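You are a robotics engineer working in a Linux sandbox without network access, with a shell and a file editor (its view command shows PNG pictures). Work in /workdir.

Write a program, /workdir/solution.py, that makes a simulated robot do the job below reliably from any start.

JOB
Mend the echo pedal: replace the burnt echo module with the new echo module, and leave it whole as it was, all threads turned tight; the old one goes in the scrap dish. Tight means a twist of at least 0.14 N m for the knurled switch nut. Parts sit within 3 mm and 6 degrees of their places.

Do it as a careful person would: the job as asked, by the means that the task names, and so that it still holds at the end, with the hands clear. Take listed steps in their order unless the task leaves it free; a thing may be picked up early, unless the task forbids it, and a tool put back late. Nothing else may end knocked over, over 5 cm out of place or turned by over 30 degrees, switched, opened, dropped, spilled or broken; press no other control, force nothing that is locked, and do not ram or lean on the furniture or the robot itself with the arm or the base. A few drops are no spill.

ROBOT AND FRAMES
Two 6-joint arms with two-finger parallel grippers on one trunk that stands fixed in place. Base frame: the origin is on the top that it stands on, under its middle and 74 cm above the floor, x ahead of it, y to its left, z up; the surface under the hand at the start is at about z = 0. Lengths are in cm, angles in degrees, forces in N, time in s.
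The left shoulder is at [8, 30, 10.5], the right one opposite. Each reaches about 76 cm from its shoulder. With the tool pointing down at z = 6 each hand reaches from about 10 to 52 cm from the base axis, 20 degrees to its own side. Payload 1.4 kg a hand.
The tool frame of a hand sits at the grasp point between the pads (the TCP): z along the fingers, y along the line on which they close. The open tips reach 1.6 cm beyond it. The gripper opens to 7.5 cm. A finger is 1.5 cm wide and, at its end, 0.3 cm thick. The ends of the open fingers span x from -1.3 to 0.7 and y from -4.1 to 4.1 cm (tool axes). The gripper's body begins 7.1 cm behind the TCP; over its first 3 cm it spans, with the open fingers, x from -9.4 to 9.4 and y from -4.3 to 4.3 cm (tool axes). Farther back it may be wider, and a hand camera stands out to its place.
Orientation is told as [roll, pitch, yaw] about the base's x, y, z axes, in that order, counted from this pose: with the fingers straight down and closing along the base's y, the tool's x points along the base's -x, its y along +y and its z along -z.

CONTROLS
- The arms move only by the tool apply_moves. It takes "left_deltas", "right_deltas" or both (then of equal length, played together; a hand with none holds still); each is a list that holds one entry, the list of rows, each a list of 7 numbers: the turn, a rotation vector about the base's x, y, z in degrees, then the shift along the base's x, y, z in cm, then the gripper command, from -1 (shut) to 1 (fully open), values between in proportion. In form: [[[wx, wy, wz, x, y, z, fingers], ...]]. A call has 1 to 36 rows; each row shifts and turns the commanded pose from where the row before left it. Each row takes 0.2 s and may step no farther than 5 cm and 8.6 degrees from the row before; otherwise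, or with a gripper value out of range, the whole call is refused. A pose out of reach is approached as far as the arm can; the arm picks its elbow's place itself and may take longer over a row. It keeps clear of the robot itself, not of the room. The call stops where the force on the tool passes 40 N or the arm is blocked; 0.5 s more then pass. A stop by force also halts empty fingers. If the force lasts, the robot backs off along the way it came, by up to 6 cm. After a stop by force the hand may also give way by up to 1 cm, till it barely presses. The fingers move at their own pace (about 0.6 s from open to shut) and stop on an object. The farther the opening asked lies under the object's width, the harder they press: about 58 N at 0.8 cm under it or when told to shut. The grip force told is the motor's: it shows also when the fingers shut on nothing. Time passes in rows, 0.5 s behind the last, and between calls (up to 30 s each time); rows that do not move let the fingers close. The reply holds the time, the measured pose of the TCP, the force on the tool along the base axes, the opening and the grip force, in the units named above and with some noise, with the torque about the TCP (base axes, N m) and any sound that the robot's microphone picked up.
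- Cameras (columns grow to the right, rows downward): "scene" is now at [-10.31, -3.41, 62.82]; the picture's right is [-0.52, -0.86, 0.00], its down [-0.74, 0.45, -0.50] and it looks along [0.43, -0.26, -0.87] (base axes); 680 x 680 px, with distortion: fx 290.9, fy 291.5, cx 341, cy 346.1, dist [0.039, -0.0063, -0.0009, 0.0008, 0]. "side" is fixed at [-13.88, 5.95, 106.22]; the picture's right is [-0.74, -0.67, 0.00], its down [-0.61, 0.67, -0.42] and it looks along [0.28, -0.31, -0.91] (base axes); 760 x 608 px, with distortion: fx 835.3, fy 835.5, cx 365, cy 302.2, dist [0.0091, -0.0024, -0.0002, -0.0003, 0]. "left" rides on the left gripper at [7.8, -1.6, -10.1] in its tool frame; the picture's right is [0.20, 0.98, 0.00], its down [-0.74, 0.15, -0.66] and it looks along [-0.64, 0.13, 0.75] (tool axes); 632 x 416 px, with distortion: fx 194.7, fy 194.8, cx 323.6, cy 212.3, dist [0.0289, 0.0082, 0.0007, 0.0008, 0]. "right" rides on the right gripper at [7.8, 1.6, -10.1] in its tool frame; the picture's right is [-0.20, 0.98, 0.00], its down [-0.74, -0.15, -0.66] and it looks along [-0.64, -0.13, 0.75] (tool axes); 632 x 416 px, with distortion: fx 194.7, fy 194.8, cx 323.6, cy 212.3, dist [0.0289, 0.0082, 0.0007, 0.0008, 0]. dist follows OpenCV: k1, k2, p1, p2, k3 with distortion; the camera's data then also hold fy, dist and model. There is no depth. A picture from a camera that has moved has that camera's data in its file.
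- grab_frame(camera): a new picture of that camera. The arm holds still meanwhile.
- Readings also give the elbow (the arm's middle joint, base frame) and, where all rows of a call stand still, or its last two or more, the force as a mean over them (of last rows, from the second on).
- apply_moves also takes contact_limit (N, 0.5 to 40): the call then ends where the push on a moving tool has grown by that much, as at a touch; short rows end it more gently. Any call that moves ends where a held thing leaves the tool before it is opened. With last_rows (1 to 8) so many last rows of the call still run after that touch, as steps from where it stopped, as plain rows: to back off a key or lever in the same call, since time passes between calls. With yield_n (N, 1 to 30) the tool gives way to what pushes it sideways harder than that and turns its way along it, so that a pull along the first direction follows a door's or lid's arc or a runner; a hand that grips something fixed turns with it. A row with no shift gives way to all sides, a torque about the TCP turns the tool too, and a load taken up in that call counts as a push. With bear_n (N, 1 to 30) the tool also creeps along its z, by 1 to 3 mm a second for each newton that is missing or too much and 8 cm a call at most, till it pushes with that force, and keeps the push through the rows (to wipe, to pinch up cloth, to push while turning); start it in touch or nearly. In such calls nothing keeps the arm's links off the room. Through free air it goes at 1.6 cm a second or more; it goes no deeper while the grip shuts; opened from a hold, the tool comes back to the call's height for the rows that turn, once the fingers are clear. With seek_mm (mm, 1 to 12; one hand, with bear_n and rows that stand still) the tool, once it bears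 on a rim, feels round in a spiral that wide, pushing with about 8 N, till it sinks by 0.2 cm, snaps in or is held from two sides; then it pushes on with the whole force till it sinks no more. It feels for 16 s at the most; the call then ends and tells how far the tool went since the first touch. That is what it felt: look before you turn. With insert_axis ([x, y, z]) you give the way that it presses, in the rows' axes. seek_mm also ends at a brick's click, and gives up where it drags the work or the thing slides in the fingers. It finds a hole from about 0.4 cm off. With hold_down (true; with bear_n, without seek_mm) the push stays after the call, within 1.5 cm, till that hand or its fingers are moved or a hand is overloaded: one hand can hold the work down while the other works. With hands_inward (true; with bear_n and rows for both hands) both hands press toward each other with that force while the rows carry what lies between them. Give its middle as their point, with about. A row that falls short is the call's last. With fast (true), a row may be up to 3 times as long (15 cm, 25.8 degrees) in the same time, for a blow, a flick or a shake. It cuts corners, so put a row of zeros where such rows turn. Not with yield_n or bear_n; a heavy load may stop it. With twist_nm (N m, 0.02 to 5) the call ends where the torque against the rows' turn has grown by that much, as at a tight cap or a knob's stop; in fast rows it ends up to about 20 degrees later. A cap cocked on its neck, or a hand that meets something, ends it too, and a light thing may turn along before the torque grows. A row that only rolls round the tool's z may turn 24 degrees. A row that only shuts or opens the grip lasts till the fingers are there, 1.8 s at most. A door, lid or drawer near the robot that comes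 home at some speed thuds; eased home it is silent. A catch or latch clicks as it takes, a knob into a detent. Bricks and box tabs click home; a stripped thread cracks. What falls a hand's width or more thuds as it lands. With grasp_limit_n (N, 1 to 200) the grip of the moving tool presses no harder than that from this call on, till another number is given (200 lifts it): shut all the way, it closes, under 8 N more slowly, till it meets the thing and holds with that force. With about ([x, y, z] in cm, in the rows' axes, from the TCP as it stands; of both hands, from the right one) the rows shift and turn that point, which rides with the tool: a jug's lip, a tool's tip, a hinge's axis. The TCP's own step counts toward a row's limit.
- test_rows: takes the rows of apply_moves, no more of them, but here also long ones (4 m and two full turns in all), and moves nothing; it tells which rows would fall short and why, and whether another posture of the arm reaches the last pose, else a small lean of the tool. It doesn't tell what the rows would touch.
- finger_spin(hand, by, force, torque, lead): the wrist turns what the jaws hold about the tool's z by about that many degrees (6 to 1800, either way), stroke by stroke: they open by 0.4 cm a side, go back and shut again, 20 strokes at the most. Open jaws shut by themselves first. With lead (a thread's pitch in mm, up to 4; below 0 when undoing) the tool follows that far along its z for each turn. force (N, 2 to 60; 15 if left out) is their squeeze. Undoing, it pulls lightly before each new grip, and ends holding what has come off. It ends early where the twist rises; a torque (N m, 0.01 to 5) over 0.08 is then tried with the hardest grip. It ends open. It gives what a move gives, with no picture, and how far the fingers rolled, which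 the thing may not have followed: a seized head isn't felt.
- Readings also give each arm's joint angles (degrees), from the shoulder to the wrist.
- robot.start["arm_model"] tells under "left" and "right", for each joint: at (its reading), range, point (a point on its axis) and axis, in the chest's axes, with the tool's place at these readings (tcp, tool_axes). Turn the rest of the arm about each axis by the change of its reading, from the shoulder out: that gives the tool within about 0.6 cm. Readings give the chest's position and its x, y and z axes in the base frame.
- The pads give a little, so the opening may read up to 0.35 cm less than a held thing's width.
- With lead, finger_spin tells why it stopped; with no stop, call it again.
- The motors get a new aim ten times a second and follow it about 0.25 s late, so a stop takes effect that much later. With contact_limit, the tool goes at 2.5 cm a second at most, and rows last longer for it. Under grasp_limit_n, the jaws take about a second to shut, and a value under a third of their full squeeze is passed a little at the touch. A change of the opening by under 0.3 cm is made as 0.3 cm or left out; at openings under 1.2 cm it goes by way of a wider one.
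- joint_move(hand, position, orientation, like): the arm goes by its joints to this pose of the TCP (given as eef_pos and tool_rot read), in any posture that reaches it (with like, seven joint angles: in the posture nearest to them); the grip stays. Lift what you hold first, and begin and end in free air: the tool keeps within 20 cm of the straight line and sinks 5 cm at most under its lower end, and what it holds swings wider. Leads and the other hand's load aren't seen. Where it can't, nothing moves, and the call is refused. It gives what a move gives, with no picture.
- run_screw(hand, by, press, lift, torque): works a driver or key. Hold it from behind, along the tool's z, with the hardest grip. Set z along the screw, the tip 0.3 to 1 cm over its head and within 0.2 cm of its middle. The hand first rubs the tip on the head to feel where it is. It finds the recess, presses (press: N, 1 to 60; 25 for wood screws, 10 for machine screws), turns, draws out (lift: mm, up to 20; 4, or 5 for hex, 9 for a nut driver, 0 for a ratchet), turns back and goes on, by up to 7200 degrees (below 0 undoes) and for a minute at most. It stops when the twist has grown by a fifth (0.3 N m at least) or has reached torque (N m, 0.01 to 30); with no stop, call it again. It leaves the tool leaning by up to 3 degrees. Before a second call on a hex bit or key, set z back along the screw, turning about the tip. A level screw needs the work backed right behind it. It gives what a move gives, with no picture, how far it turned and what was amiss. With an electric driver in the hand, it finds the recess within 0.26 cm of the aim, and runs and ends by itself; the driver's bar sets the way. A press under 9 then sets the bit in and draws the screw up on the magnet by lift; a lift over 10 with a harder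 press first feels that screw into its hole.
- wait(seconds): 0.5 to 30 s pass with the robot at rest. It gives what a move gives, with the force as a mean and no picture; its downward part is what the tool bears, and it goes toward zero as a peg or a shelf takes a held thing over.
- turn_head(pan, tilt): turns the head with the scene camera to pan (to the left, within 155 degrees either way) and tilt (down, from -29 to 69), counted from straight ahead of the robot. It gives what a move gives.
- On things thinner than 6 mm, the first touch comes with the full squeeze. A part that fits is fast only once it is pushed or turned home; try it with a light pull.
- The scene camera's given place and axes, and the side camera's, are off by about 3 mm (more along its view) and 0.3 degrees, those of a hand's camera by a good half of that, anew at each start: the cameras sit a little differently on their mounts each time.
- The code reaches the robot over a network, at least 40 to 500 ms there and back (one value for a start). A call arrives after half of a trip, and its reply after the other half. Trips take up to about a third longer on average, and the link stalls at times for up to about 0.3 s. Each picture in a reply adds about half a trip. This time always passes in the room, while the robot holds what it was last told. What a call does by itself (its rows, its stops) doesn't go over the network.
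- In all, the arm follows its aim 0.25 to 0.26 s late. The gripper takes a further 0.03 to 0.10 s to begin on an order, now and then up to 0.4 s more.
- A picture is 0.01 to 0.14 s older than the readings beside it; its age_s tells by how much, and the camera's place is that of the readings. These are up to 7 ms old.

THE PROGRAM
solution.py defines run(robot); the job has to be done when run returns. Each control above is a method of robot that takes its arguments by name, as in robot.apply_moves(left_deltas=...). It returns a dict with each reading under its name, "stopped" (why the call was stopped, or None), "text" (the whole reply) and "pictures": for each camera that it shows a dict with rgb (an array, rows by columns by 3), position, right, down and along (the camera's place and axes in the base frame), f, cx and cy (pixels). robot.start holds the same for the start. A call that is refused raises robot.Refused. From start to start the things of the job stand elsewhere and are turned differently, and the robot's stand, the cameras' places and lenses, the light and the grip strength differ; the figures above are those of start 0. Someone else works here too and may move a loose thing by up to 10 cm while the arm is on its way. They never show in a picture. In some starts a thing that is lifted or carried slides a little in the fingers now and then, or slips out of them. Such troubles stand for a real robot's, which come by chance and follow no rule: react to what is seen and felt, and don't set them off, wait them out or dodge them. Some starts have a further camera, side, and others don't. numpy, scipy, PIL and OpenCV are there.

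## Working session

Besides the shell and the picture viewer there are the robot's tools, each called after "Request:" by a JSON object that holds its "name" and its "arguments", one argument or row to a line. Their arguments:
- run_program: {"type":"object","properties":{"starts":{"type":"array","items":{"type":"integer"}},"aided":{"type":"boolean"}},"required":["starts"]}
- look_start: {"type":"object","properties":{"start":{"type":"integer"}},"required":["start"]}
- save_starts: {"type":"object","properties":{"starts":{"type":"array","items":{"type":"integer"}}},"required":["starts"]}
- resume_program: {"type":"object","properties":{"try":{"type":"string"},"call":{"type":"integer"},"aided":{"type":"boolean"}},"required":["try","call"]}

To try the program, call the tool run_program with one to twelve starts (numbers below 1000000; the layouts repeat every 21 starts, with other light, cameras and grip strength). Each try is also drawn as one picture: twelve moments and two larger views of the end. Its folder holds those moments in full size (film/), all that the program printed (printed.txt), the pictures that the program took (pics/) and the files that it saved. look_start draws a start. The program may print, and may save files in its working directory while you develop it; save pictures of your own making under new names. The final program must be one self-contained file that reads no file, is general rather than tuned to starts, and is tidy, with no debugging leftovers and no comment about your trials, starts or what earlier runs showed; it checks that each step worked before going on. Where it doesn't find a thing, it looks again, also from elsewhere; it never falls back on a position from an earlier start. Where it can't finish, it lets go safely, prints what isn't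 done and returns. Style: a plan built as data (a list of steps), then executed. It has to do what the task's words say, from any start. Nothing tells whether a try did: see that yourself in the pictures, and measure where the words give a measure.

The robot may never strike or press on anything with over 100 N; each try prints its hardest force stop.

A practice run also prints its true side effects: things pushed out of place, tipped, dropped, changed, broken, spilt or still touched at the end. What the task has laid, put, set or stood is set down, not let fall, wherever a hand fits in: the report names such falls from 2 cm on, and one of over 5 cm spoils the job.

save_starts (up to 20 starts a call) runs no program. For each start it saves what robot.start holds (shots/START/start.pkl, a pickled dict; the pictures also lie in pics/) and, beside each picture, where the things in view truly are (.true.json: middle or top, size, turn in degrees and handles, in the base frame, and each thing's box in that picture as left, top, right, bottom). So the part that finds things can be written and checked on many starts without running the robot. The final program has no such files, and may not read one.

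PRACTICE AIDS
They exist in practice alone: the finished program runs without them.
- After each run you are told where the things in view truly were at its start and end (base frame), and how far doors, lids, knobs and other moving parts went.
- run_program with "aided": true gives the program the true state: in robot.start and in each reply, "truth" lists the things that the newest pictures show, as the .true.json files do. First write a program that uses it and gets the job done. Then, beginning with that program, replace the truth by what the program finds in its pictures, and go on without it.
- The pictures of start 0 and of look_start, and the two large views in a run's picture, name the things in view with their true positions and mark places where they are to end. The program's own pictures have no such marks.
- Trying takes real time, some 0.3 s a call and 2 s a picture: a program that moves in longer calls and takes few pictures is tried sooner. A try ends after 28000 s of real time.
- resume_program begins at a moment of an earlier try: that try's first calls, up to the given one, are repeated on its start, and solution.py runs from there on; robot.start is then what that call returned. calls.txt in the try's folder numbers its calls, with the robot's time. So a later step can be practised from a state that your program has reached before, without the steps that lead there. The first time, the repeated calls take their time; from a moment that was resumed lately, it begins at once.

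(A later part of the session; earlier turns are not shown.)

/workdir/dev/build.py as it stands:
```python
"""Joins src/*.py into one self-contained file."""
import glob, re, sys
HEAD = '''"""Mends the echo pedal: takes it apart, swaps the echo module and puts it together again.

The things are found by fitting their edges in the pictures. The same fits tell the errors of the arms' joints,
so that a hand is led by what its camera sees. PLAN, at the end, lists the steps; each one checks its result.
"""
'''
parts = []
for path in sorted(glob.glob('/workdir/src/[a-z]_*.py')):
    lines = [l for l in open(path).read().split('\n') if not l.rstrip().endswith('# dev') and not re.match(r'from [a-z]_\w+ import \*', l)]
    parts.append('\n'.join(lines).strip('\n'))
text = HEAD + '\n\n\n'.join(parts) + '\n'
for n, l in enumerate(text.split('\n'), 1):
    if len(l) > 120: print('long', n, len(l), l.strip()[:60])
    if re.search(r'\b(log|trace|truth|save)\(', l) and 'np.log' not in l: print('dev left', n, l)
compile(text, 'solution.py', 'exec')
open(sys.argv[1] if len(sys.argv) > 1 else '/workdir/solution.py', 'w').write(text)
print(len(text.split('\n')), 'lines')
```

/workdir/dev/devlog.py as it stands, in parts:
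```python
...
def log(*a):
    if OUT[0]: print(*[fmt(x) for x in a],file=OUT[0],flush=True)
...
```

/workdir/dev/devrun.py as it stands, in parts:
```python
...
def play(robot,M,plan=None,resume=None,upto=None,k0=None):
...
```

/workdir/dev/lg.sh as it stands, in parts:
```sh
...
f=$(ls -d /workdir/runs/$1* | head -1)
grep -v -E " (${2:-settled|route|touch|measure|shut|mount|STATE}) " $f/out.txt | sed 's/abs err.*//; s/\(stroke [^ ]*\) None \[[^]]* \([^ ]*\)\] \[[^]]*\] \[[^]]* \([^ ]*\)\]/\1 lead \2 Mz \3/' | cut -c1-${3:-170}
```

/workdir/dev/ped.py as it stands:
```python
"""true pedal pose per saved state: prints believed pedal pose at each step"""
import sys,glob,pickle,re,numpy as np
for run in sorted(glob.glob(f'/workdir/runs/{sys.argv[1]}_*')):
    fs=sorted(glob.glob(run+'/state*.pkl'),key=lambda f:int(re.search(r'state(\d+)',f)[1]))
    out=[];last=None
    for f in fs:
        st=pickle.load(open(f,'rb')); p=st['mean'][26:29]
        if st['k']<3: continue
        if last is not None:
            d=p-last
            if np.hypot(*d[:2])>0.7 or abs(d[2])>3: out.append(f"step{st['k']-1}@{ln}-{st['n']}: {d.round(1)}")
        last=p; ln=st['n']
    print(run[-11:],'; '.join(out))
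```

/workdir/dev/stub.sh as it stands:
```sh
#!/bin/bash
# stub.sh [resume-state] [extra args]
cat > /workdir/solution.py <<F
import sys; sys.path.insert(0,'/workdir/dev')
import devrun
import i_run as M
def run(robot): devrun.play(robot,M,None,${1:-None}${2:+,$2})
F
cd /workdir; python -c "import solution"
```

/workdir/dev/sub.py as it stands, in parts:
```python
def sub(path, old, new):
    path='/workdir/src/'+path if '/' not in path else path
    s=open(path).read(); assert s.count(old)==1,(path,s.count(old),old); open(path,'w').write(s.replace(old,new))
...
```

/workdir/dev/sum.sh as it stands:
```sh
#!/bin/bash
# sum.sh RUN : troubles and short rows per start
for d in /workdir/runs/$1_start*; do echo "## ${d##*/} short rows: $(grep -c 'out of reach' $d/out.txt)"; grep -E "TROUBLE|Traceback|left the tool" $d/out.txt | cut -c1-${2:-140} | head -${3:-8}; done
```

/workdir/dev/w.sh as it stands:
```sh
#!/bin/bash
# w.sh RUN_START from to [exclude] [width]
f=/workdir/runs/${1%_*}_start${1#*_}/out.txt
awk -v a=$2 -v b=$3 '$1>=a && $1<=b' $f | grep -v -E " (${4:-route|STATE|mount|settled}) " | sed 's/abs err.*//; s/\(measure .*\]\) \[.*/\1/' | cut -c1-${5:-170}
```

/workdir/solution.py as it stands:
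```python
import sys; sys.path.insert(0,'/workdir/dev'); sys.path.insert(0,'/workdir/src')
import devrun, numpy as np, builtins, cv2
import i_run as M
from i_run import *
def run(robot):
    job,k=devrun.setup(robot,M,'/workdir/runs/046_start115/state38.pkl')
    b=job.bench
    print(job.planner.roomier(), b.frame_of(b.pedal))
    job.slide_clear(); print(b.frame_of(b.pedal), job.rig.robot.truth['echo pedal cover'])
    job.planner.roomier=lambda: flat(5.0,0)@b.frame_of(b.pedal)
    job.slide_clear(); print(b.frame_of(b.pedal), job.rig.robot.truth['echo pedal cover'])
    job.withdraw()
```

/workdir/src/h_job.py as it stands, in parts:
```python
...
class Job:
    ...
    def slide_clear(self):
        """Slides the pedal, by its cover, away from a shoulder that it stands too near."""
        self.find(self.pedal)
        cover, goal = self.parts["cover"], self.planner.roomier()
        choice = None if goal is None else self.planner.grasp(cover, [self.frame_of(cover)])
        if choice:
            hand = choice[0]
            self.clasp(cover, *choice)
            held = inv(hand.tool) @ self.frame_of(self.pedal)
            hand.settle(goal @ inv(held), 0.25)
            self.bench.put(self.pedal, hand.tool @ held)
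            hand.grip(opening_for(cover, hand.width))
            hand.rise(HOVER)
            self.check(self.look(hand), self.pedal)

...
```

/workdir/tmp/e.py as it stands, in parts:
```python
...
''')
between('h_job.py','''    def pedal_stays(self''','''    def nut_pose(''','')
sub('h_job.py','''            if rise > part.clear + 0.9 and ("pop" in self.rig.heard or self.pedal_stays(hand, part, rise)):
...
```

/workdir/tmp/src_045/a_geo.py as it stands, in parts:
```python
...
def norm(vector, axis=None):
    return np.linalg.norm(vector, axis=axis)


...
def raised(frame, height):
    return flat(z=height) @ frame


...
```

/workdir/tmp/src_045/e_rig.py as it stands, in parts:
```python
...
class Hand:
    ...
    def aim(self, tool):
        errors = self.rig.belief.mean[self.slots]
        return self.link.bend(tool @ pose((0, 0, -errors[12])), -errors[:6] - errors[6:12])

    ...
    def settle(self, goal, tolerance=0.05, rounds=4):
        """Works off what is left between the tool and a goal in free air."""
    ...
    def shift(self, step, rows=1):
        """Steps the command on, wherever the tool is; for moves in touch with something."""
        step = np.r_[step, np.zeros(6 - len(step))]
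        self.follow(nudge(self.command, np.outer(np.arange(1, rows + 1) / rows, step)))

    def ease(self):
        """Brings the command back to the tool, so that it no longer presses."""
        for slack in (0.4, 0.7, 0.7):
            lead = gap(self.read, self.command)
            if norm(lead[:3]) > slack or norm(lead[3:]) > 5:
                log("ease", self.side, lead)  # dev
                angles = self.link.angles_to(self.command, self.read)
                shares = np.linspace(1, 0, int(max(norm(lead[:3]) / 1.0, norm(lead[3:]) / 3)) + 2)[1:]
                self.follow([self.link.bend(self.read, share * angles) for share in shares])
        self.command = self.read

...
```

```bash
cd /workdir; export OMP_NUM_THREADS=1 OPENBLAS_NUM_THREADS=1; (timeout 570 python dev/t_dry.py 14 16 18 20 > tmp/dryA.txt 2>&1 &  timeout 570 python dev/t_dry.py 15 17 19 > tmp/dryB.txt 2>&1; wait); cat tmp/dryA.txt tmp/dryB.txt; grep -h -A1 "== unscrew" tmp/dry/*/out.txt | grep best | cut -c1-100
```

```text
041_14 cpu 64 calls 452 []
041_16 cpu 69 calls 499 []
041_18 cpu 68 calls 450 []
pull_off: no free way for the right hand
041_20 cpu 62 calls 475 []
      pull_off knob 1 park knob 1 | 88 TROUBLE pull_off no free way for the right hand
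041_15 cpu 61 calls 456 []
041_17 cpu 77 calls 531 []
041_19 cpu 68 calls 478 []
117 best right [-18.41 160.00 -6.84 -1.16 2.23 -27.66 99.97] 5.78
115 best right [15.65 98.83 -6.97 1.05 11.92 -26.63 110.64] 8.32
123 best right [-3.00 159.96 -7.10 0.66 -11.83 -24.63 -89.23] 6.11
117 best right [-19.26 134.58 -4.64 -1.48 6.32 -32.47 133.32] 6.78
125 best right [16.63 93.63 -3.79 1.04 -1.90 -33.26 116.97] 8.67
109 best right [18.58 109.60 -4.94 0.83 -6.84 -27.41 111.14] 7.35
129 best right [-32.67 94.07 -7.08 -0.56 -11.09 -23.14 109.43] 8.02
110 best right [27.95 132.40 -5.74 1.12 -17.90 -22.69 98.51] 6.63
115 best right [56.18 159.62 -7.10 -0.45 19.76 -20.35 121.46] 6.01
112 best left [-94.92 90.51 -4.64 -1.11 30.16 -1.09 138.36] 8.18
110 best right [-7.42 153.44 -5.97 -1.36 -7.93 -26.02 -81.38] 5.50
112 best right [68.12 152.28 -6.71 1.14 24.75 -24.56 121.96] 6.36
112 best right [38.67 151.23 -7.10 -0.62 2.94 -26.58 -84.39] 5.77
111 best right [88.40 160.00 -6.65 1.19 -0.40 -27.75 103.35] 5.98
114 best right [-34.34 159.58 -6.00 1.20 -2.36 -24.30 99.53] 6.09
113 best right [-4.41 150.07 -4.21 -0.45 27.75 -12.03 -81.23] 5.96
114 best right [135.50 99.87 -4.52 -0.71 11.83 -28.00 -129.81] 8.41
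119 best right [5.39 103.55 -4.47 0.37 10.52 -34.50 121.31] 8.68
111 best right [90.08 160.00 -7.04 -0.94 9.63 -21.87 111.42] 5.98
117 best right [104.42 117.97 -4.63 0.64 2.59 -33.32 113.90] 7.13
121 best right [-35.41 127.09 -4.27 1.30 -23.58 -23.95 86.14] 7.23
```

```bash
cd /workdir; dev/stub.sh; cat solution.py
```

```text
import sys; sys.path.insert(0,'/workdir/dev')
import devrun
import i_run as M
def run(robot): devrun.play(robot,M,None,None)
```

Request:
{"name": "run_program", "arguments": {
  "starts": [115,136,127,130,132,139,141,143,145,146],
  "aided": true
}}

```text
start 115: the program ran to its end; ended at 1963 s after 1289 calls; force stops 0; side effects: none; picture: runs/051_start115/film.png
truly, at the start (base frame, cm): echo pedal base middle [15.5, -16.6, 2.7], turned -88.0 degrees; echo pedal cover middle [15.5, -16.6, 2.2], turned -88.0 degrees; new echo module middle [17.4, 0.7, 1.3], turned -102.0 degrees; knurled switch nut middle [15.7, -22.9, 4.1], turned -88.0 degrees; pedal knob middle [15.2, -10.4, 4.6], turned -88.0 degrees; pedal knob middle [15.3, -13.6, 4.6], turned -88.0 degrees; pedal knob middle [15.5, -16.8, 4.6], turned -88.0 degrees; scrap dish top [13.6, -46.8, 0.4], turned -104.0 degrees; patch lead middle [34.7, 30.9, 0.7]; power plug middle [46.7, 28.8, 0.9], turned -90.0 degrees; power plug middle [46.7, 32.8, 0.9], turned -90.0 degrees; patch lead middle [34.7, 23.7, 0.7]; power plug middle [46.7, 25.6, 0.9], turned -90.0 degrees; patch lead tray middle [31.2, 30.8, 0.5], turned -90.0 degrees; power plug middle [46.7, 36.0, 0.9], turned -90.0 degrees; patch lead middle [34.7, 38.1, 0.7]
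truly, at the end (base frame, cm): echo pedal base middle [20.2, -15.4, 2.7], turned -112.0 degrees; echo pedal cover middle [20.2, -15.4, 2.2], turned -113.0 degrees; new echo module middle [19.0, -18.2, 2.1], turned -112.0 degrees; knurled switch nut middle [17.8, -21.2, 4.1], turned -24.0 degrees; pedal knob middle [22.6, -9.6, 4.6], turned -111.0 degrees; pedal knob middle [21.3, -12.6, 4.6], turned -113.0 degrees; pedal knob middle [20.1, -15.6, 4.6], turned -114.0 degrees; burnt echo module middle [13.5, -46.9, 1.3], turned -22.0 degrees; scrap dish top [13.6, -46.8, 0.4], turned -104.0 degrees; scrap dish middle [13.6, -46.8, 0.7], turned -104.0 degrees; patch plug middle [24.8, 40.0, 1.1], turned -90.0 degrees; patch plug middle [24.8, 36.0, 1.1], turned -90.0 degrees; patch plug middle [24.8, 32.8, 1.1], turned -90.0 degrees; patch lead middle [34.7, 38.1, 0.7]; patch plug middle [24.8, 28.8, 1.1], turned -90.0 degrees; patch lead tray middle [31.2, 30.8, 0.5], turned -90.0 degrees
plug_in: the knob 2 does not stand right on its seat
plug_in: the knob 2 does not stand right on its seat
plug_in: the knob 3 does not stand right on its seat
done 1962.6

start 136: the program ran to its end; ended at 1685 s after 1028 calls; force stops 0; side effects: none; picture: runs/051_start136/film.png
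truly, at the start (base frame, cm): echo pedal base middle [15.5, -16.6, 2.7], turned -88.0 degrees; echo pedal cover middle [15.5, -16.6, 2.2], turned -88.0 degrees; new echo module middle [17.4, 0.7, 1.3], turned -102.0 degrees; knurled switch nut middle [15.7, -22.9, 4.1], turned -88.0 degrees; pedal knob middle [15.2, -10.4, 4.6], turned -88.0 degrees; pedal knob middle [15.3, -13.6, 4.6], turned -88.0 degrees; pedal knob middle [15.5, -16.8, 4.6], turned -88.0 degrees; patch lead middle [34.7, 30.9, 0.7]; power plug middle [46.7, 28.8, 0.9], turned -90.0 degrees; power plug middle [46.7, 32.8, 0.9], turned -90.0 degrees; patch lead middle [34.7, 23.7, 0.7]; power plug middle [46.7, 25.6, 0.9], turned -90.0 degrees; patch lead tray middle [31.2, 30.8, 0.5], turned -90.0 degrees; power plug middle [46.7, 36.0, 0.9], turned -90.0 degrees; patch lead middle [34.7, 38.1, 0.7]; power plug middle [46.7, 21.6, 0.9], turned -90.0 degrees
truly, at the end (base frame, cm): echo pedal base middle [20.5, -14.6, 2.7], turned -115.0 degrees; echo pedal cover middle [20.5, -14.7, 2.1], turned -115.0 degrees; new echo module middle [19.1, -17.4, 2.1], turned -115.0 degrees; knurled switch nut middle [17.8, -20.3, 4.1], turned 160.0 degrees; pedal knob middle [23.1, -9.0, 4.6], turned -118.0 degrees; pedal knob middle [21.7, -11.9, 4.6], turned -116.0 degrees; pedal knob middle [20.4, -14.8, 4.6], turned -113.0 degrees; burnt echo module middle [13.0, -46.7, 1.3], turned 105.0 degrees; scrap dish top [13.6, -46.8, 0.4], turned -104.0 degrees; scrap dish middle [13.6, -46.8, 0.7], turned -104.0 degrees; patch plug middle [24.8, 40.0, 1.1], turned -90.0 degrees; patch plug middle [24.8, 36.0, 1.1], turned -90.0 degrees; patch plug middle [24.8, 32.8, 1.1], turned -90.0 degrees; patch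 lead middle [34.7, 38.1, 0.7]; patch plug middle [24.8, 28.8, 1.1], turned -90.0 degrees; patch lead tray middle [31.2, 30.8, 0.5], turned -90.0 degrees
fit: the cover is not where it was
fit: the cover is not where it was
done 1684.1

start 127: the program ran to its end; ended at 2136 s after 1115 calls; force stops 0; side effects: none; picture: runs/051_start127/film.png
truly, at the start (base frame, cm): echo pedal base middle [13.1, -10.9, 2.7], turned -133.0 degrees; echo pedal cover middle [13.1, -10.9, 2.2], turned -133.0 degrees; new echo module middle [15.5, 9.5, 1.3], turned -96.0 degrees; knurled switch nut middle [8.8, -15.4, 4.1], turned -133.0 degrees; pedal knob middle [17.4, -6.4, 4.6], turned -133.0 degrees; pedal knob middle [15.2, -8.7, 4.6], turned -133.0 degrees; pedal knob middle [13.0, -11.0, 4.6], turned -133.0 degrees; scrap dish top [20.9, -41.7, 0.4], turned -111.0 degrees; patch lead middle [34.7, 33.7, 0.7]; power plug middle [46.7, 31.6, 0.9], turned -90.0 degrees; echo pedal leaflet middle [43.3, -24.4, 13.3], turned -76.0 degrees; power plug middle [46.7, 35.6, 0.9], turned -90.0 degrees; power plug middle [46.7, 38.8, 0.9], turned -90.0 degrees; patch lead middle [34.7, 40.9, 0.7]; patch plug middle [24.8, 31.6, 1.1], turned -90.0 degrees; patch lead tray middle [31.2, 40.8, 0.5], turned -90.0 degrees
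truly, at the end (base frame, cm): echo pedal base middle [12.6, -10.4, 2.7], turned -132.0 degrees; echo pedal cover middle [12.6, -10.4, 2.1], turned -132.0 degrees; new echo module middle [10.5, -12.7, 2.1], turned -132.0 degrees; knurled switch nut middle [8.4, -15.1, 4.1], turned -75.0 degrees; pedal knob middle [16.8, -5.9, 4.6], turned -133.0 degrees; pedal knob middle [14.6, -8.2, 4.6], turned -132.0 degrees; pedal knob middle [12.5, -10.6, 4.6], turned -133.0 degrees; burnt echo module middle [20.6, -42.2, 1.3], turned -1.0 degrees; scrap dish top [20.9, -41.7, 0.4], turned -111.0 degrees; patch plug middle [24.8, 46.0, 1.1], turned -90.0 degrees; patch plug middle [24.8, 42.8, 1.1], turned -90.0 degrees; scrap dish middle [20.9, -41.7, 0.7], turned -111.0 degrees; patch plug middle [24.8, 50.0, 1.1], turned -90.0 degrees; patch plug middle [24.8, 38.8, 1.1], turned -90.0 degrees; patch plug middle [24.8, 35.6, 1.1], turned -90.0 degrees; patch lead tray middle [31.2, 40.8, 0.5], turned -90.0 degrees
pull_off: no free way for the right hand
plug_in: the new module has been moved
plug_in: the knob 1 does not stand right on its seat
done 2135.7

start 130: the program ran to its end; ended at 1398 s after 899 calls; force stops 0; side effects: none; picture: runs/051_start130/film.png
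truly, at the start (base frame, cm): echo pedal base middle [23.4, -19.7, 2.7], turned -61.0 degrees; echo pedal cover middle [23.4, -19.7, 2.2], turned -61.0 degrees; new echo module middle [16.4, 6.5, 1.3], turned -92.0 degrees; knurled switch nut middle [26.4, -25.3, 4.1], turned -61.0 degrees; pedal knob middle [20.4, -14.3, 4.6], turned -61.0 degrees; pedal knob middle [21.9, -17.1, 4.6], turned -61.0 degrees; pedal knob middle [23.5, -19.9, 4.6], turned -61.0 degrees; scrap dish top [19.5, -40.4, 0.4], turned -82.0 degrees; patch lead middle [34.7, 33.7, 0.7]; power plug middle [46.7, 31.6, 0.9], turned -90.0 degrees; power plug middle [46.7, 35.6, 0.9], turned -90.0 degrees; power plug middle [46.7, 38.8, 0.9], turned -90.0 degrees; patch lead middle [34.7, 40.9, 0.7]; patch plug middle [24.8, 31.6, 1.1], turned -90.0 degrees; patch lead tray middle [31.2, 40.8, 0.5], turned -90.0 degrees; power plug middle [46.7, 42.8, 0.9], turned -90.0 degrees
truly, at the end (base frame, cm): echo pedal base middle [23.4, -20.0, 2.7], turned -58.0 degrees; echo pedal cover middle [23.4, -20.1, 2.1], turned -58.0 degrees; new echo module middle [25.0, -22.6, 2.1], turned -58.0 degrees; knurled switch nut middle [26.7, -25.4, 4.1], turned -16.0 degrees; pedal knob middle [20.1, -14.7, 4.6], turned -59.0 degrees; pedal knob middle [21.8, -17.4, 4.6], turned -60.0 degrees; pedal knob middle [23.5, -20.2, 4.6], turned -59.0 degrees; burnt echo module middle [19.4, -40.9, 1.3], turned -113.0 degrees; scrap dish top [19.5, -40.4, 0.4], turned -82.0 degrees; patch plug middle [24.8, 46.0, 1.1], turned -90.0 degrees; patch plug middle [24.8, 42.8, 1.1], turned -90.0 degrees; scrap dish middle [19.5, -40.4, 0.7], turned -82.0 degrees; patch plug middle [24.8, 50.0, 1.1], turned -90.0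 degrees; patch plug middle [24.8, 38.8, 1.1], turned -90.0 degrees; patch plug middle [24.8, 35.6, 1.1], turned -90.0 degrees; patch lead tray middle [31.2, 40.8, 0.5], turned -90.0 degrees
done 1397.8

start 132: the program ran to its end; ended at 1719 s after 870 calls; force stops 0; side effects: none; picture: runs/051_start132/film.png
truly, at the start (base frame, cm): echo pedal base middle [23.1, 2.2, 2.7], turned -120.0 degrees; echo pedal cover middle [23.1, 2.2, 2.2], turned -120.0 degrees; new echo module middle [16.6, 18.2, 1.3], turned -97.0 degrees; knurled switch nut middle [20.0, -3.3, 4.1], turned -120.0 degrees; pedal knob middle [26.2, 7.6, 4.6], turned -120.0 degrees; pedal knob middle [24.6, 4.8, 4.6], turned -120.0 degrees; pedal knob middle [23.0, 2.0, 4.6], turned -120.0 degrees; scrap dish top [21.7, -32.8, 0.4], turned -83.0 degrees; scrap dish middle [21.7, -32.8, 0.7], turned -83.0 degrees; power plug middle [46.7, 41.6, 0.9], turned -90.0 degrees; patch lead middle [34.7, 43.7, 0.7]; power plug middle [46.7, 45.6, 0.9], turned -90.0 degrees; patch plug middle [24.8, 41.6, 1.1], turned -90.0 degrees; echo pedal leaflet middle [42.6, -10.8, 13.3], turned -90.0 degrees; power plug middle [46.7, 48.8, 0.9], turned -90.0 degrees; patch plug middle [24.8, 45.6, 1.1], turned -90.0 degrees
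truly, at the end (base frame, cm): echo pedal base middle [23.1, 1.8, 2.7], turned -118.0 degrees; echo pedal cover middle [23.1, 1.8, 2.2], turned -119.0 degrees; new echo module middle [21.6, -0.9, 2.1], turned -118.0 degrees; knurled switch nut middle [20.1, -3.7, 4.1], turned -60.0 degrees; pedal knob middle [26.0, 7.3, 4.6], turned -118.0 degrees; pedal knob middle [24.5, 4.5, 4.6], turned -116.0 degrees; pedal knob middle [23.0, 1.7, 4.6], turned -116.0 degrees; burnt echo module middle [21.3, -33.4, 1.3], turned 143.0 degrees; scrap dish top [21.7, -32.8, 0.4], turned -83.0 degrees; patch plug middle [24.8, 45.6, 1.1], turned -90.0 degrees; patch plug middle [24.8, 48.8, 1.1], turned -90.0 degrees; patch plug middle [24.8, 41.6, 1.1], turned -90.0 degrees; patch plug middle [24.8, 52.8, 1.1], turned -90.0 degrees; patch plug middle [24.8, 56.0, 1.1], turned -90.0 degrees; patch lead tray middle [31.2, 50.8, 0.5], turned -90.0 degrees; scrap dish middle [21.7, -32.8, 0.7], turned -83.0 degrees
done 1717.8

start 139: the program ran to its end; ended at 1783 s after 910 calls; force stops 0; side effects: none; picture: runs/051_start139/film.png
truly, at the start (base frame, cm): echo pedal base middle [14.9, -8.5, 2.7], turned -108.0 degrees; echo pedal cover middle [14.9, -8.5, 2.2], turned -108.0 degrees; new echo module middle [18.7, 19.8, 1.3], turned -87.0 degrees; knurled switch nut middle [13.0, -14.5, 4.1], turned -108.0 degrees; pedal knob middle [16.8, -2.6, 4.6], turned -108.0 degrees; pedal knob middle [15.8, -5.7, 4.6], turned -108.0 degrees; pedal knob middle [14.9, -8.7, 4.6], turned -108.0 degrees; scrap dish top [21.5, -31.8, 0.4], turned -108.0 degrees; power plug middle [46.7, 41.6, 0.9], turned -90.0 degrees; patch lead middle [34.7, 43.7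, 0.7]; power plug middle [46.7, 45.6, 0.9], turned -90.0 degrees; patch plug middle [24.8, 41.6, 1.1], turned -90.0 degrees; scrap dish middle [21.5, -31.8, 0.7], turned -108.0 degrees; power plug middle [46.7, 48.8, 0.9], turned -90.0 degrees; patch plug middle [24.8, 45.6, 1.1], turned -90.0 degrees; patch lead middle [34.7, 50.9, 0.7]
truly, at the end (base frame, cm): echo pedal base middle [14.8, -8.3, 2.7], turned -107.0 degrees; echo pedal cover middle [14.9, -8.3, 2.1], turned -107.0 degrees; new echo module middle [13.9, -11.3, 2.1], turned -108.0 degrees; knurled switch nut middle [13.0, -14.3, 4.1], turned -40.0 degrees; pedal knob middle [16.7, -2.4, 4.6], turned -108.0 degrees; pedal knob middle [15.7, -5.5, 4.6], turned -106.0 degrees; pedal knob middle [14.8, -8.5, 4.6], turned -107.0 degrees; burnt echo module middle [21.5, -32.1, 1.3], turned 152.0 degrees; scrap dish top [21.5, -31.8, 0.4], turned -108.0 degrees; patch plug middle [24.8, 45.6, 1.1], turned -90.0 degrees; patch plug middle [24.8, 41.6, 1.1], turned -90.0 degrees; patch plug middle [24.8, 48.8, 1.1], turned -90.0 degrees; patch plug middle [24.8, 52.8, 1.1], turned -90.0 degrees; patch plug middle [24.8, 56.0, 1.1], turned -90.0 degrees; patch lead tray middle [31.2, 50.8, 0.5], turned -90.0 degrees; scrap dish middle [21.5, -31.8, 0.7], turned -108.0 degrees
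done 1781.8

start 141: the program ran to its end; ended at 1519 s after 876 calls; force stops 0; side effects: none; picture: runs/051_start141/film.png
truly, at the start (base frame, cm): echo pedal base middle [20.9, -11.6, 2.7], turned -64.0 degrees; echo pedal cover middle [20.9, -11.6, 2.2], turned -64.0 degrees; new echo module middle [19.5, 10.5, 1.3], turned -81.0 degrees; knurled switch nut middle [23.7, -17.3, 4.1], turned -64.0 degrees; pedal knob middle [18.2, -6.0, 4.6], turned -64.0 degrees; pedal knob middle [19.6, -8.9, 4.6], turned -64.0 degrees; pedal knob middle [21.0, -11.8, 4.6], turned -64.0 degrees; scrap dish top [20.1, -40.4, 0.4], turned -108.0 degrees; patch lead middle [34.7, 33.7, 0.7]; power plug middle [46.7, 31.6, 0.9], turned -90.0 degrees; power plug middle [46.7, 35.6, 0.9], turned -90.0 degrees; power plug middle [46.7, 38.8, 0.9], turned -90.0 degrees; patch lead middle [34.7, 40.9, 0.7]; patch plug middle [24.8, 31.6, 1.1], turned -90.0 degrees; patch lead tray middle [31.2, 40.8, 0.5], turned -90.0 degrees; patch plug middle [24.8, 35.6, 1.1], turned -90.0 degrees
truly, at the end (base frame, cm): echo pedal base middle [20.9, -11.8, 2.7], turned -61.0 degrees; echo pedal cover middle [20.9, -11.9, 2.2], turned -61.0 degrees; new echo module middle [22.5, -14.5, 2.1], turned -62.0 degrees; knurled switch nut middle [24.0, -17.3, 4.1], turned -20.0 degrees; pedal knob middle [19.5, -9.2, 4.6], turned -60.0 degrees; pedal knob middle [17.9, -6.4, 4.6], turned -62.0 degrees; pedal knob middle [21.0, -12.0, 4.6], turned -62.0 degrees; burnt echo module middle [20.3, -40.3, 1.3], turned -132.0 degrees; scrap dish top [20.2, -40.4, 0.4], turned -108.0 degrees; scrap dish middle [20.2, -40.4, 0.7], turned -108.0 degrees; patch plug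 middle [24.8, 46.0, 1.1], turned -90.0 degrees; patch plug middle [24.8, 42.8, 1.1], turned -90.0 degrees; patch plug middle [24.8, 50.0, 1.1], turned -90.0 degrees; patch plug middle [24.8, 38.8, 1.1], turned -90.0 degrees; patch plug middle [24.8, 35.6, 1.1], turned -90.0 degrees; patch lead tray middle [31.2, 40.8, 0.5], turned -90.0 degrees
plug_in: the knob 1 has been moved
plug_in: the knob 2 is not where it was
plug_in: the right hand did not get to its goal
done 1518.9

start 143: the program ran to its end; ended at 2220 s after 1206 calls; force stops 0; side effects: none; picture: runs/051_start143/film.png
truly, at the start (base frame, cm): echo pedal base middle [15.2, -11.1, 2.7], turned -129.0 degrees; echo pedal cover middle [15.2, -11.1, 2.2], turned -129.0 degrees; new echo module middle [15.9, 8.7, 1.3], turned -104.0 degrees; knurled switch nut middle [11.2, -16.0, 4.1], turned -129.0 degrees; pedal knob middle [19.1, -6.3, 4.6], turned -129.0 degrees; pedal knob middle [17.1, -8.8, 4.6], turned -129.0 degrees; pedal knob middle [15.1, -11.2, 4.6], turned -129.0 degrees; scrap dish top [21.4, -41.8, 0.4], turned -76.0 degrees; patch lead middle [34.7, 33.7, 0.7]; power plug middle [46.7, 31.6, 0.9], turned -90.0 degrees; power plug middle [46.7, 35.6, 0.9], turned -90.0 degrees; power plug middle [46.7, 38.8, 0.9], turned -90.0 degrees; patch lead middle [34.7, 40.9, 0.7]; patch plug middle [24.8, 31.6, 1.1], turned -90.0 degrees; patch lead tray middle [31.2, 40.8, 0.5], turned -90.0 degrees; power plug middle [46.7, 42.8, 0.9], turned -90.0 degrees
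truly, at the end (base frame, cm): echo pedal base middle [15.0, -10.7, 2.7], turned -130.0 degrees; echo pedal cover middle [15.0, -10.7, 2.1], turned -129.0 degrees; new echo module middle [13.1, -13.1, 2.1], turned -129.0 degrees; knurled switch nut middle [11.0, -15.6, 4.1], turned 176.0 degrees; pedal knob middle [19.0, -5.9, 4.6], turned -130.0 degrees; pedal knob middle [16.9, -8.4, 4.6], turned -131.0 degrees; pedal knob middle [14.9, -10.9, 4.6], turned -131.0 degrees; burnt echo module middle [21.1, -42.2, 1.3], turned 159.0 degrees; scrap dish top [21.4, -41.8, 0.4], turned -76.0 degrees; patch plug middle [24.8, 46.0, 1.1], turned -90.0 degrees; patch plug middle [24.8, 42.8, 1.1], turned -90.0 degrees; scrap dish middle [21.4, -41.8, 0.7], turned -76.0 degrees; patch plug middle [24.8, 50.0, 1.1], turned -90.0 degrees; patch plug middle [24.8, 38.8, 1.1], turned -90.0 degrees; patch plug middle [24.8, 35.6, 1.1], turned -90.0 degrees; patch lead tray middle [31.2, 40.8, 0.5], turned -90.0 degrees
unscrew: the right hand does not get round
pull_off: the left hand did not get to its goal
plug_in: the knob 2 does not stand right on its seat
done 2219.5

start 145: the program ran to its end; ended at 1481 s after 910 calls; force stops 0; side effects: none; picture: runs/051_start145/film.png
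truly, at the start (base frame, cm): echo pedal base middle [23.9, 11.0, 2.7], turned -80.0 degrees; echo pedal cover middle [23.9, 11.0, 2.2], turned -80.0 degrees; new echo module middle [18.2, 40.7, 1.3], turned -99.0 degrees; knurled switch nut middle [24.9, 4.7, 4.1], turned -80.0 degrees; pedal knob middle [22.8, 17.1, 4.6], turned -80.0 degrees; pedal knob middle [23.4, 13.9, 4.6], turned -80.0 degrees; pedal knob middle [23.9, 10.8, 4.6], turned -80.0 degrees; scrap dish top [16.5, -7.6, 0.4], turned -67.0 degrees; blue tour t-shirt middle [34.1, -38.7, 4.6], its own corners (two of the hem, then the upper outer ends) [[38.4, -28.8, 0.2], [36.5, -32.0, 0.2], [30.2, -29.0, 3.1], [31.5, -29.1, 0.4]], the middle of its top edge [32.0, -44.5, 7.9], 12% lying open; echo pedal leaflet middle [42.4, 22.7, 13.3], turned -89.0 degrees; spares dish middle [18.6, 40.6, 0.7], turned -99.0 degrees; masking tape roll middle [68.0, -23.0, 1.0], turned -90.0 degrees; scrap dish middle [16.5, -7.6, 0.7], turned -67.0 degrees; copper wire spool middle [69.5, -44.0, 2.5], turned -70.0 degrees; patch plug middle [24.8, 61.6, 1.1], turned -90.0 degrees; patch lead middle [34.7, 63.7, 0.7]
truly, at the end (base frame, cm): echo pedal base middle [24.3, 10.6, 2.7], turned -78.0 degrees; echo pedal cover middle [24.4, 10.6, 2.1], turned -78.0 degrees; knurled switch nut middle [25.6, 4.4, 4.1], turned -48.0 degrees; pedal knob middle [23.1, 16.7, 4.6], turned -77.0 degrees; pedal knob middle [23.7, 13.6, 4.6], turned -81.0 degrees; pedal knob middle [24.4, 10.4, 4.6], turned -78.0 degrees; burnt echo module middle [16.6, -7.6, 1.3], turned -59.0 degrees; scrap dish top [16.5, -7.6, 0.4], turned -67.0 degrees; spares dish middle [18.6, 40.6, 0.7], turned -99.0 degrees; blue tour t-shirt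 middle [34.1, -38.8, 4.4], its own corners (two of the hem, then the upper outer ends) [[38.4, -28.8, 0.2], [36.5, -32.0, 0.2], [30.2, -29.0, 3.1], [31.6, -29.1, 0.4]], the middle of its top edge [31.8, -45.5, 6.8], 13% lying open; patch plug middle [24.8, 61.6, 1.1], turned -90.0 degrees; patch plug middle [24.8, 65.6, 1.1], turned -90.0 degrees; patch plug middle [24.8, 68.8, 1.1], turned -90.0 degrees; patch lead middle [34.7, 63.7, 0.7]; patch plug middle [24.8, 72.8, 1.1], turned -90.0 degrees; patch lead tray middle [31.2, 70.8, 0.5], turned -90.0 degrees
plug_in: the new module has been moved
plug_in: the knob 3 is not where it was
done 1480.8

start 146: the program ran to its end; ended at 1637 s after 882 calls; force stops 0; side effects: none; picture: runs/051_start146/film.png
truly, at the start (base frame, cm): echo pedal base middle [18.6, -21.1, 2.7], turned -58.0 degrees; echo pedal cover middle [18.6, -21.1, 2.2], turned -58.0 degrees; new echo module middle [15.6, 7.7, 1.3], turned -68.0 degrees; knurled switch nut middle [21.9, -26.5, 4.1], turned -58.0 degrees; pedal knob middle [15.3, -15.9, 4.6], turned -58.0 degrees; pedal knob middle [17.0, -18.6, 4.6], turned -58.0 degrees; pedal knob middle [18.7, -21.3, 4.6], turned -58.0 degrees; scrap dish top [20.5, -39.1, 0.4], turned -91.0 degrees; patch lead middle [34.7, 33.7, 0.7]; power plug middle [46.7, 31.6, 0.9], turned -90.0 degrees; power plug middle [46.7, 35.6, 0.9], turned -90.0 degrees; echo pedal leaflet middle [43.0, -21.2, 13.3], turned -101.0 degrees; power plug middle [46.7, 38.8, 0.9], turned -90.0 degrees; patch lead middle [34.7, 40.9, 0.7]; patch plug middle [24.8, 31.6, 1.1], turned -90.0 degrees; patch lead tray middle [31.2, 40.8, 0.5], turned -90.0 degrees
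truly, at the end (base frame, cm): echo pedal base middle [19.0, -20.9, 2.7], turned -60.0 degrees; echo pedal cover middle [19.1, -21.0, 2.1], turned -60.0 degrees; new echo module middle [20.5, -23.6, 2.1], turned -60.0 degrees; knurled switch nut middle [22.1, -26.4, 4.1], turned -25.0 degrees; pedal knob middle [15.9, -15.6, 4.6], turned -61.0 degrees; pedal knob middle [17.5, -18.3, 4.6], turned -61.0 degrees; pedal knob middle [19.1, -21.1, 4.6], turned -60.0 degrees; burnt echo module middle [20.5, -38.8, 1.3], turned -122.0 degrees; scrap dish top [20.5, -39.1, 0.4], turned -91.0 degrees; patch plug middle [24.8, 46.0, 1.1], turned -90.0 degrees; patch plug middle [24.8, 42.8, 1.1], turned -90.0 degrees; patch plug middle [24.8, 50.0, 1.1], turned -90.0 degrees; scrap dish middle [20.5, -39.1, 0.7], turned -91.0 degrees; patch plug middle [24.8, 38.8, 1.1], turned -90.0 degrees; patch plug middle [24.8, 35.6, 1.1], turned -90.0 degrees; patch lead tray middle [31.2, 40.8, 0.5], turned -90.0 degrees
done 1636.4
```

```bash
cd /workdir; python dev/build.py && python -c "import solution" && head -5 solution.py; rm -rf tmp/src_051; cp -r src tmp/src_051; python dev/ped.py 051; grep -H MOVED runs/051_*/out.txt | cut -c1-160; dev/sum.sh 051 150
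```

```text
2143 lines
"""Mends the echo pedal: takes it apart, swaps the echo module and puts it together again.

The things are found by fitting their edges in the pictures. The same fits tell the errors of the arms' joints,
so that a hand is led by what its camera sees. PLAN, at the end, lists the steps; each one checks its result.
"""
51_start115 step3@38-63: [  4.6   1.1 -25.8]
51_start127 
51_start130 
51_start132 
51_start136 step3@38-61: [  4.1   1.4 -19.1]; step11@559-647: [ 1.2  0.6 -7.8]
51_start139 
51_start141 step7@165-320: [-0.  -0.   4.7]
51_start143 
51_start145 step12@524-734: [ 0.4 -0.2  3.5]
51_start146 
runs/051_start115/out.txt:59    MOVED spares dish (17.80 0.60 0.70) (18.10 1.50 0.70)
runs/051_start115/out.txt:60    MOVED spares dish (18.10 1.50 0.70) (18.30 1.80 0.70)
## 051_start115 short rows: 1
1035 TROUBLE plug_in the knob 2 does not stand right on its seat
1090 TROUBLE plug_in the knob 2 does not stand right on its seat
1210 TROUBLE plug_in the knob 3 does not stand right on its seat
## 051_start127 short rows: 1
434 TROUBLE pull_off no free way for the right hand
521 TROUBLE plug_in the new module has been moved
929 TROUBLE plug_in the knob 1 does not stand right on its seat
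## 051_start130 short rows: 1
## 051_start132 short rows: 1
## 051_start136 short rows: 1
581 TROUBLE fit the cover is not where it was
586 TROUBLE fit the cover is not where it was
## 051_start139 short rows: 1
## 051_start141 short rows: 5
699 TROUBLE plug_in the knob 1 has been moved
753 TROUBLE plug_in the knob 2 is not where it was
762 TROUBLE plug_in the right hand did not get to its goal
## 051_start143 short rows: 6
200 TROUBLE unscrew the right hand does not get round
497 TROUBLE pull_off the left hand did not get to its goal
1073 TROUBLE plug_in the knob 2 does not stand right on its seat
## 051_start145 short rows: 2
423 TROUBLE plug_in the new module has been moved
843 TROUBLE plug_in the knob 3 is not where it was
## 051_start146 short rows: 1
```

```bash
cd /workdir; for s in 115 136; do echo "## $s"; grep -E " == | best " runs/051_start$s/out.txt | cut -c1-110 | head -30;  grep " stroke " runs/051_start$s/out.txt | sed 's/None//' | awk 'NR%4==1' | cut -c1-150 | head -16; done
```

```text
## 115
0 == survey
17 == calibrate left
27 == calibrate right
38 == slide_clear
38 best right [-111.93 1.52 -0.77] 0.33
63 == pull_off knob 3 park knob 3
63 best right [42.96 15.27 -3.60 -1.28 24.84 -5.64 -27.18] 6.85
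114 == pull_off knob 2 park knob 2
114 best left [88.80 -13.61 1.30 -0.98 -7.16 29.40 63.48] 6.29
158 == pull_off knob 1 park knob 1
158 best left [97.74 -14.72 -1.32 0.80 -6.56 32.28 80.63] 4.95
203 == unscrew nut park nut
203 best right [-31.78 90.22 -5.78 -1.28 20.27 -19.89 126.90] 7.99
435 == lift_off cover park cover
435 best left [50.22 -38.20 -18.10 -0.93] 6.13
476 == pull_off burnt module discard burnt module
476 best left [44.79 -25.54 -1.01 -1.03 43.10 -2.51 -156.04] 9.34
529 best right [-104.59 -8.88 0.00] 0.58
567 == plug_in new module 0.25
567 best right [180.00 1.87 0.00] 0.39
604 best right [0.01 0.93 -142.95] 0.20
617 == fit cover 0.35
617 best left [8.54 -19.09 -1.27] 1.14
668 == fit nut 1.10 screw_on nut
668 best right [113.41 -3.46 0.00] 0.71
707 best right [-32.14 95.60 -4.59 1.45 6.64 -31.71 112.95] 8.11
939 == plug_in knob 1 0.45
939 best right [164.17 -6.08 0.00] 0.33
980 best right [0.08 1.06 78.49] 0.13
995 == plug_in knob 2 0.45
223 stroke 0.07  [0.01 0.07 0.12 -0.59 0.98 -0.62] [-1.40 -0.20 2.10] [-0.01 -0.21 -0.08] 2.04 back [0.05 -0.02]
255 stroke 0.15  [0.17 0.15 0.10 -1.15 0.37 -0.18] [-1.30 -2.70 -0.10] [0.02 -0.10 -0.04] 2.04 back [0.04 0.04]
288 stroke 0.28  [0.07 0.07 0.05 -1.38 0.56 -0.13] [-0.60 -2.30 0.60] [0.18 -0.03 -0.08] 2.00 back [0.03 0.01]
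322 stroke 0.34  [-0.02 0.05 0.02 -1.07 0.81 -0.82] [2.10 -2.90 -0.40] [0.08 0.08 0.00] 1.92 back [0.12 -0.00]
353 stroke 0.37  [0.05 0.15 0.08 -1.39 0.47 -0.69] [2.10 -1.00 1.10] [-0.17 -0.10 -0.12] 1.92 back [0.21 0.04]
385 stroke 0.45  [-0.19 0.07 0.06 -1.38 1.39 -0.64] [-2.30 -1.50 -0.90] [-0.05 -0.18 -0.09] 1.92 back [0.27 0.04]
417 stroke 0.59  [-0.09 0.05 0.03 -0.96 1.20 -0.35] [-2.10 -1.00 0.10] [-0.05 -0.04 -0.09] 1.96 back [0.31 0.09]
754 stroke 0.54  [-0.12 0.03 -0.11 1.59 -0.62 0.39] [0.10 -3.00 -0.20] [0.05 -0.10 0.03] 2.04 back [0.01 -0.06]
786 stroke 0.48  [-0.11 0.11 -0.06 1.45 -0.73 0.22] [4.00 -1.60 4.40] [-0.20 0.24 0.10] 1.96 back [0.01 -0.09]
819 stroke 0.36  [-0.06 0.02 -0.12 1.34 -1.05 0.41] [1.70 3.20 -0.10] [-0.23 0.05 0.08] 1.96 back [0.02 -0.11]
852 stroke 0.28  [-0.10 0.01 -0.06 0.83 -0.86 0.38] [2.00 0.90 0.10] [-0.07 0.00 0.10] 1.96 back [0.08 -0.14]
884 stroke 0.21  [-0.12 -0.04 -0.01 1.11 -0.52 0.43] [1.80 0.90 -0.30] [-0.19 0.07 0.06] 1.96 back [0.08 -0.02]
918 stroke 0.22 twist [0.00 0.00 0.00 0.00 0.00 0.00] [-2.40 -0.50 -0.50] [-0.26 0.01 -0.03] 1.96 back [0.07 -0.02]
931 stroke 0.10  [-0.10 0.01 0.07 -0.03 0.28 2.81] [-0.70 -0.60 2.90] [0.42 -0.02 0.33] 1.96 back [0.00 0.00]
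## 136
0 == survey
17 == calibrate left
27 == calibrate right
38 == slide_clear
38 best right [115.64 1.26 -0.79] 0.35
61 == pull_off knob 3 park knob 3
61 best right [29.08 20.84 -3.88 1.36 8.92 -20.50 115.64] 7.96
107 == pull_off knob 2 park knob 2
107 best left [92.97 -15.26 1.33 0.61 -6.93 32.07 66.36] 6.19
148 == pull_off knob 1 park knob 1
148 best left [33.73 -29.10 -1.85 0.53 -6.79 30.95 80.32] 5.87
196 == unscrew nut park nut
196 best right [-31.34 95.25 -5.61 -1.28 13.00 -25.06 121.90] 7.90
429 == lift_off cover park cover
429 best left [26.33 -16.61 -18.18 -1.10] 5.59
468 == pull_off burnt module discard burnt module
468 best right [-107.76 7.03 -2.87 1.50 -14.09 -33.80 48.20] 11.10
513 == plug_in new module 0.25
513 best right [145.35 2.24 0.00] 0.43
545 best right [0.47 0.99 -147.53] 0.20
559 == fit cover 0.35
559 best left [4.20 -17.15 -0.68] 0.89
602 best left [72.47 -17.26 -0.55] 1.42
647 == fit nut 1.10 screw_on nut
647 best right [115.32 -6.26 0.00] 0.52
688 best right [57.90 147.33 -4.53 0.89 7.80 -33.66 116.87] 7.50
869 == plug_in knob 1 0.45
869 best right [-175.94 -4.96 0.00] 0.30
905 best right [0.08 1.14 -106.97] 0.13
920 == plug_in knob 2 0.45
217 stroke 0.04  [-0.00 0.08 0.10 -1.75 0.41 -0.61] [2.30 -3.80 3.30] [0.47 0.25 -0.13] 1.97 back [0.02 -0.00]
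250 stroke 0.17  [-0.13 0.03 0.08 -1.63 1.10 -0.69] [-1.60 -4.00 0.30] [0.21 -0.10 -0.03] 1.94 back [-0.01 -0.07]
284 stroke 0.23  [-0.07 0.16 0.03 -1.55 0.77 -0.39] [2.30 -2.90 1.70] [0.25 0.12 -0.05] 1.94 back [0.04 -0.09]
316 stroke 0.32  [-0.09 0.13 0.08 -1.27 0.99 -0.22] [-2.00 -2.20 0.40] [0.16 -0.18 -0.15] 1.94 back [0.10 -0.11]
351 stroke 0.41  [-0.24 0.11 0.03 -1.31 1.40 -0.86] [-2.30 -1.60 0.80] [-0.03 -0.05 -0.09] 1.94 back [0.12 -0.12]
384 stroke 0.45  [-0.27 0.16 -0.07 -1.44 1.53 -0.89] [-2.40 -1.00 -2.80] [-0.02 -0.14 -0.04] 1.94 back [0.21 -0.16]
712 stroke 0.72  [-0.18 -0.22 -0.13 1.20 2.41 0.31] [1.50 1.90 0.70] [0.02 -0.02 0.05] 1.94 back [0.03 -0.01]
747 stroke 0.68  [-0.00 -0.35 -0.13 1.18 1.81 0.61] [0.80 0.90 0.60] [0.05 -0.03 0.08] 1.94 back [-0.08 0.29]
783 stroke 0.54  [0.05 -0.44 -0.13 1.08 1.69 0.58] [-3.50 -3.10 -0.60] [0.03 -0.12 0.09] 1.94 back [-0.18 0.43]
820 stroke 0.36  [0.15 -0.47 -0.11 0.54 1.02 0.77] [3.10 2.80 0.00] [-0.24 0.05 0.07] 1.94 back [-0.25 0.49]
854 stroke 0.27  [-0.06 -0.00 0.03 -0.35 -0.27 1.39] [-0.20 0.60 3.00] [-0.16 0.17 0.21] 1.94 back [0.00 0.00]
858 stroke 0.27  [-0.06 0.02 0.03 -0.35 -0.24 2.61] [-1.10 0.20 0.40] [-0.17 0.27 0.26] 1.92 back [0.00 0.00]
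862 stroke 0.27  [-0.10 0.03 -0.01 -0.10 -0.19 3.22] [-0.90 0.10 0.90] [0.04 0.11 0.34] 1.92 back [0.00 0.00]
```

```bash
cd /workdir; dev/w.sh 051_115 50 64 "STATE|mount" 200; dev/w.sh 051_136 50 62 "STATE|mount" 200; sed -n '52,62p' runs/051_start115/calls.txt; grep -v mount runs/050_start115/out.txt | sed -n '8,24p' | cut -c1-170
```

```text
51 settled right [0.06 -0.04 0.01 0.08 0.06 -0.12] lag [-0.65 -1.32 0.44 -0.22 0.68 -1.13]
52 shut cover 5.76 5.80
56 settled right [-0.25 0.07 -0.05 0.59 0.65 1.42] lag [-0.78 -1.03 0.99 -11.35 -3.11 -1.65]
57 ease right [2.06 2.42 -0.29 5.64 -5.35 -0.11]
58 ease right [2.50 3.10 0.04 7.08 -5.96 -0.27]
59    MOVED spares dish (17.80 0.60 0.70) (18.10 1.50 0.70)
59 ease right [2.82 2.98 0.89 6.81 -7.37 -0.82]
60    MOVED spares dish (18.10 1.50 0.70) (18.30 1.80 0.70)
62 measure right pedal 0.22 93 13.26 [-1.41 1.52 0.16 0.43 0.72 -4.54]
62 measure right pedal 0.23 93 9.98 [-1.48 1.51 0.10 0.32 0.54 -4.57]
62 measure right pedal 0.95 85 13.22 [0.07 2.56 0.12 0.40 0.93 -24.62]
63 leaflet 0.92 188.00 0.65 [40.20 -21.93 0.26]
63 spot spares dish ((0.92 169.90 [18.75 1.61 -0.48]))
63 spot scrap dish ()
63 == pull_off knob 3 park knob 3
63 best right [42.96 15.27 -3.60 -1.28 24.84 -5.64 -27.18] 6.85
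63 route right [8.88 1.52 -9.64 -0.20] [0.00 0.00]
50 shut cover 5.76 5.80
54 settled right [-0.12 0.22 0.02 0.54 0.43 0.82] lag [-0.38 -0.56 -0.09 -7.09 -0.96 -1.62]
55 ease right [0.90 1.30 -0.17 2.72 -2.05 0.05]
56 ease right [1.02 1.54 -0.10 3.03 -2.02 0.24]
57 ease right [1.02 1.64 0.06 3.16 -2.18 0.42]
60 measure right pedal 0.15 218 5.24 [-0.48 1.57 0.01 0.29 0.19 0.37]
60 measure right pedal 0.19 214 13.18 [-0.20 2.15 0.02 0.39 -0.18 6.96]
60 measure right pedal 0.94 211 6.98 [-0.20 2.21 0.07 0.05 0.24 -18.38]
61 leaflet 0.86 177.00 0.61 [41.17 -21.83 0.08]
61 spot spares dish ((0.92 162.90 [18.05 0.38 -0.41]))
61 spot scrap dish ()
61 == pull_off knob 3 park knob 3
61 best right [29.08 20.84 -3.88 1.36 8.92 -20.50 115.64] 7.96
61 route right [9.06 1.01 -16.34 0.09] [0.00 0.00]
52 109.3 s apply_moves
53 110.5 s apply_moves
54 111.8 s apply_moves
55 112.8 s apply_moves
56 113.9 s apply_moves
57 114.9 s apply_moves
58 116.5 s apply_moves
59 117.9 s apply_moves
60 119.5 s apply_moves
61 121.4 s apply_moves
62 121.5 s grab_frame
50 settled right [0.06 0.03 0.10 0.14 -0.22 -0.12] lag [-0.09 -1.34 0.57 -0.86 0.30 -0.53]
51 shut cover 5.76 5.80
54 settled right [0.16 -0.03 -0.10 0.09 -0.18 1.18] lag [-0.72 -1.15 0.91 -4.58 -1.30 -1.98]
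55 ease right [0.72 0.70 -0.16 1.61 -2.02 0.20]
58 measure right pedal 0.91 311 8.27 [-0.20 0.58 0.19 0.20 0.47 -5.21] [0.69 0.66 0.16 0.46 0.57 2.09]
58 best right [180.00 -0.82 -0.40] 0.19
58 route right [6.35 0.00 0.00 0.00] [0.00 0.00]
60 measure right pedal 0.92 384 1.21 [0.07 -0.04 -0.06 -0.30 -0.12 -0.27] [0.17 0.15 0.09 0.40 0.43 0.44]
63 settled right [-0.09 0.03 -0.04 -0.01 0.02 0.21] lag [-0.22 -1.15 1.31 -1.05 0.63 -0.51]
64 measure right pedal 0.92 381 1.47 [-0.10 -0.07 0.03 -0.05 0.15 0.10] [0.22 0.14 0.12 0.39 0.45 0.27]
66 settled right [0.01 -0.01 -0.04 0.19 -0.12 0.01] lag [-0.26 -1.57 1.33 -1.08 0.63 -0.73]
67 measure right pedal 0.90 327 5.27 [-0.10 -0.08 0.05 0.12 -0.12 0.28] [0.18 0.11 0.10 0.35 0.40 0.25]
67 settled right [-0.03 0.01 0.00 0.10 -0.08 0.13] lag [-0.52 -1.58 1.36 -1.01 0.72 -0.85]
68 shut cover 5.76 5.80
72 settled right [-0.21 0.03 -0.02 0.18 0.39 0.49] lag [-0.91 -0.73 0.63 -3.94 -1.34 -1.02]
73 ease right [0.78 0.39 -0.03 0.80 -2.04 -0.09]
76 measure right pedal 0.93 332 4.03 [-0.09 0.49 0.04 0.15 -0.23 -3.49] [0.69 0.68 0.18 0.49 0.54 2.11]
```

```bash
cd /workdir; python - <<'E'
import sys; sys.path.insert(0,'dev')
from sub import *
sub('e_rig.py','''    def ease(self):
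''','''    def drag(self, goal):
        """Draws what the fingers hold along the table to a goal, and stops pulling."""
        for _ in range(6):
            step = gap(self.aim(goal), self.read)
            log("drag", step, gap(self.command, self.read), self.force)  # dev
            if norm(step[:2]) < 0.3:
                break
            self.shift(0.75 * step, 8)
        self.ease()

    def ease(self):
''')
sub('h_job.py','hand.settle(goal @ inv(held), 0.25)','hand.drag(raised(goal @ inv(held), 0.2))')
E
cp solution.py tmp/solution_051.py
cat > solution.py <<'F'
import sys; sys.path.insert(0,'/workdir/dev')
import devrun
import i_run as M
def run(robot): devrun.play(robot,M,None,None,4)
F
python -c "import solution"
```

```text
(no output)
```

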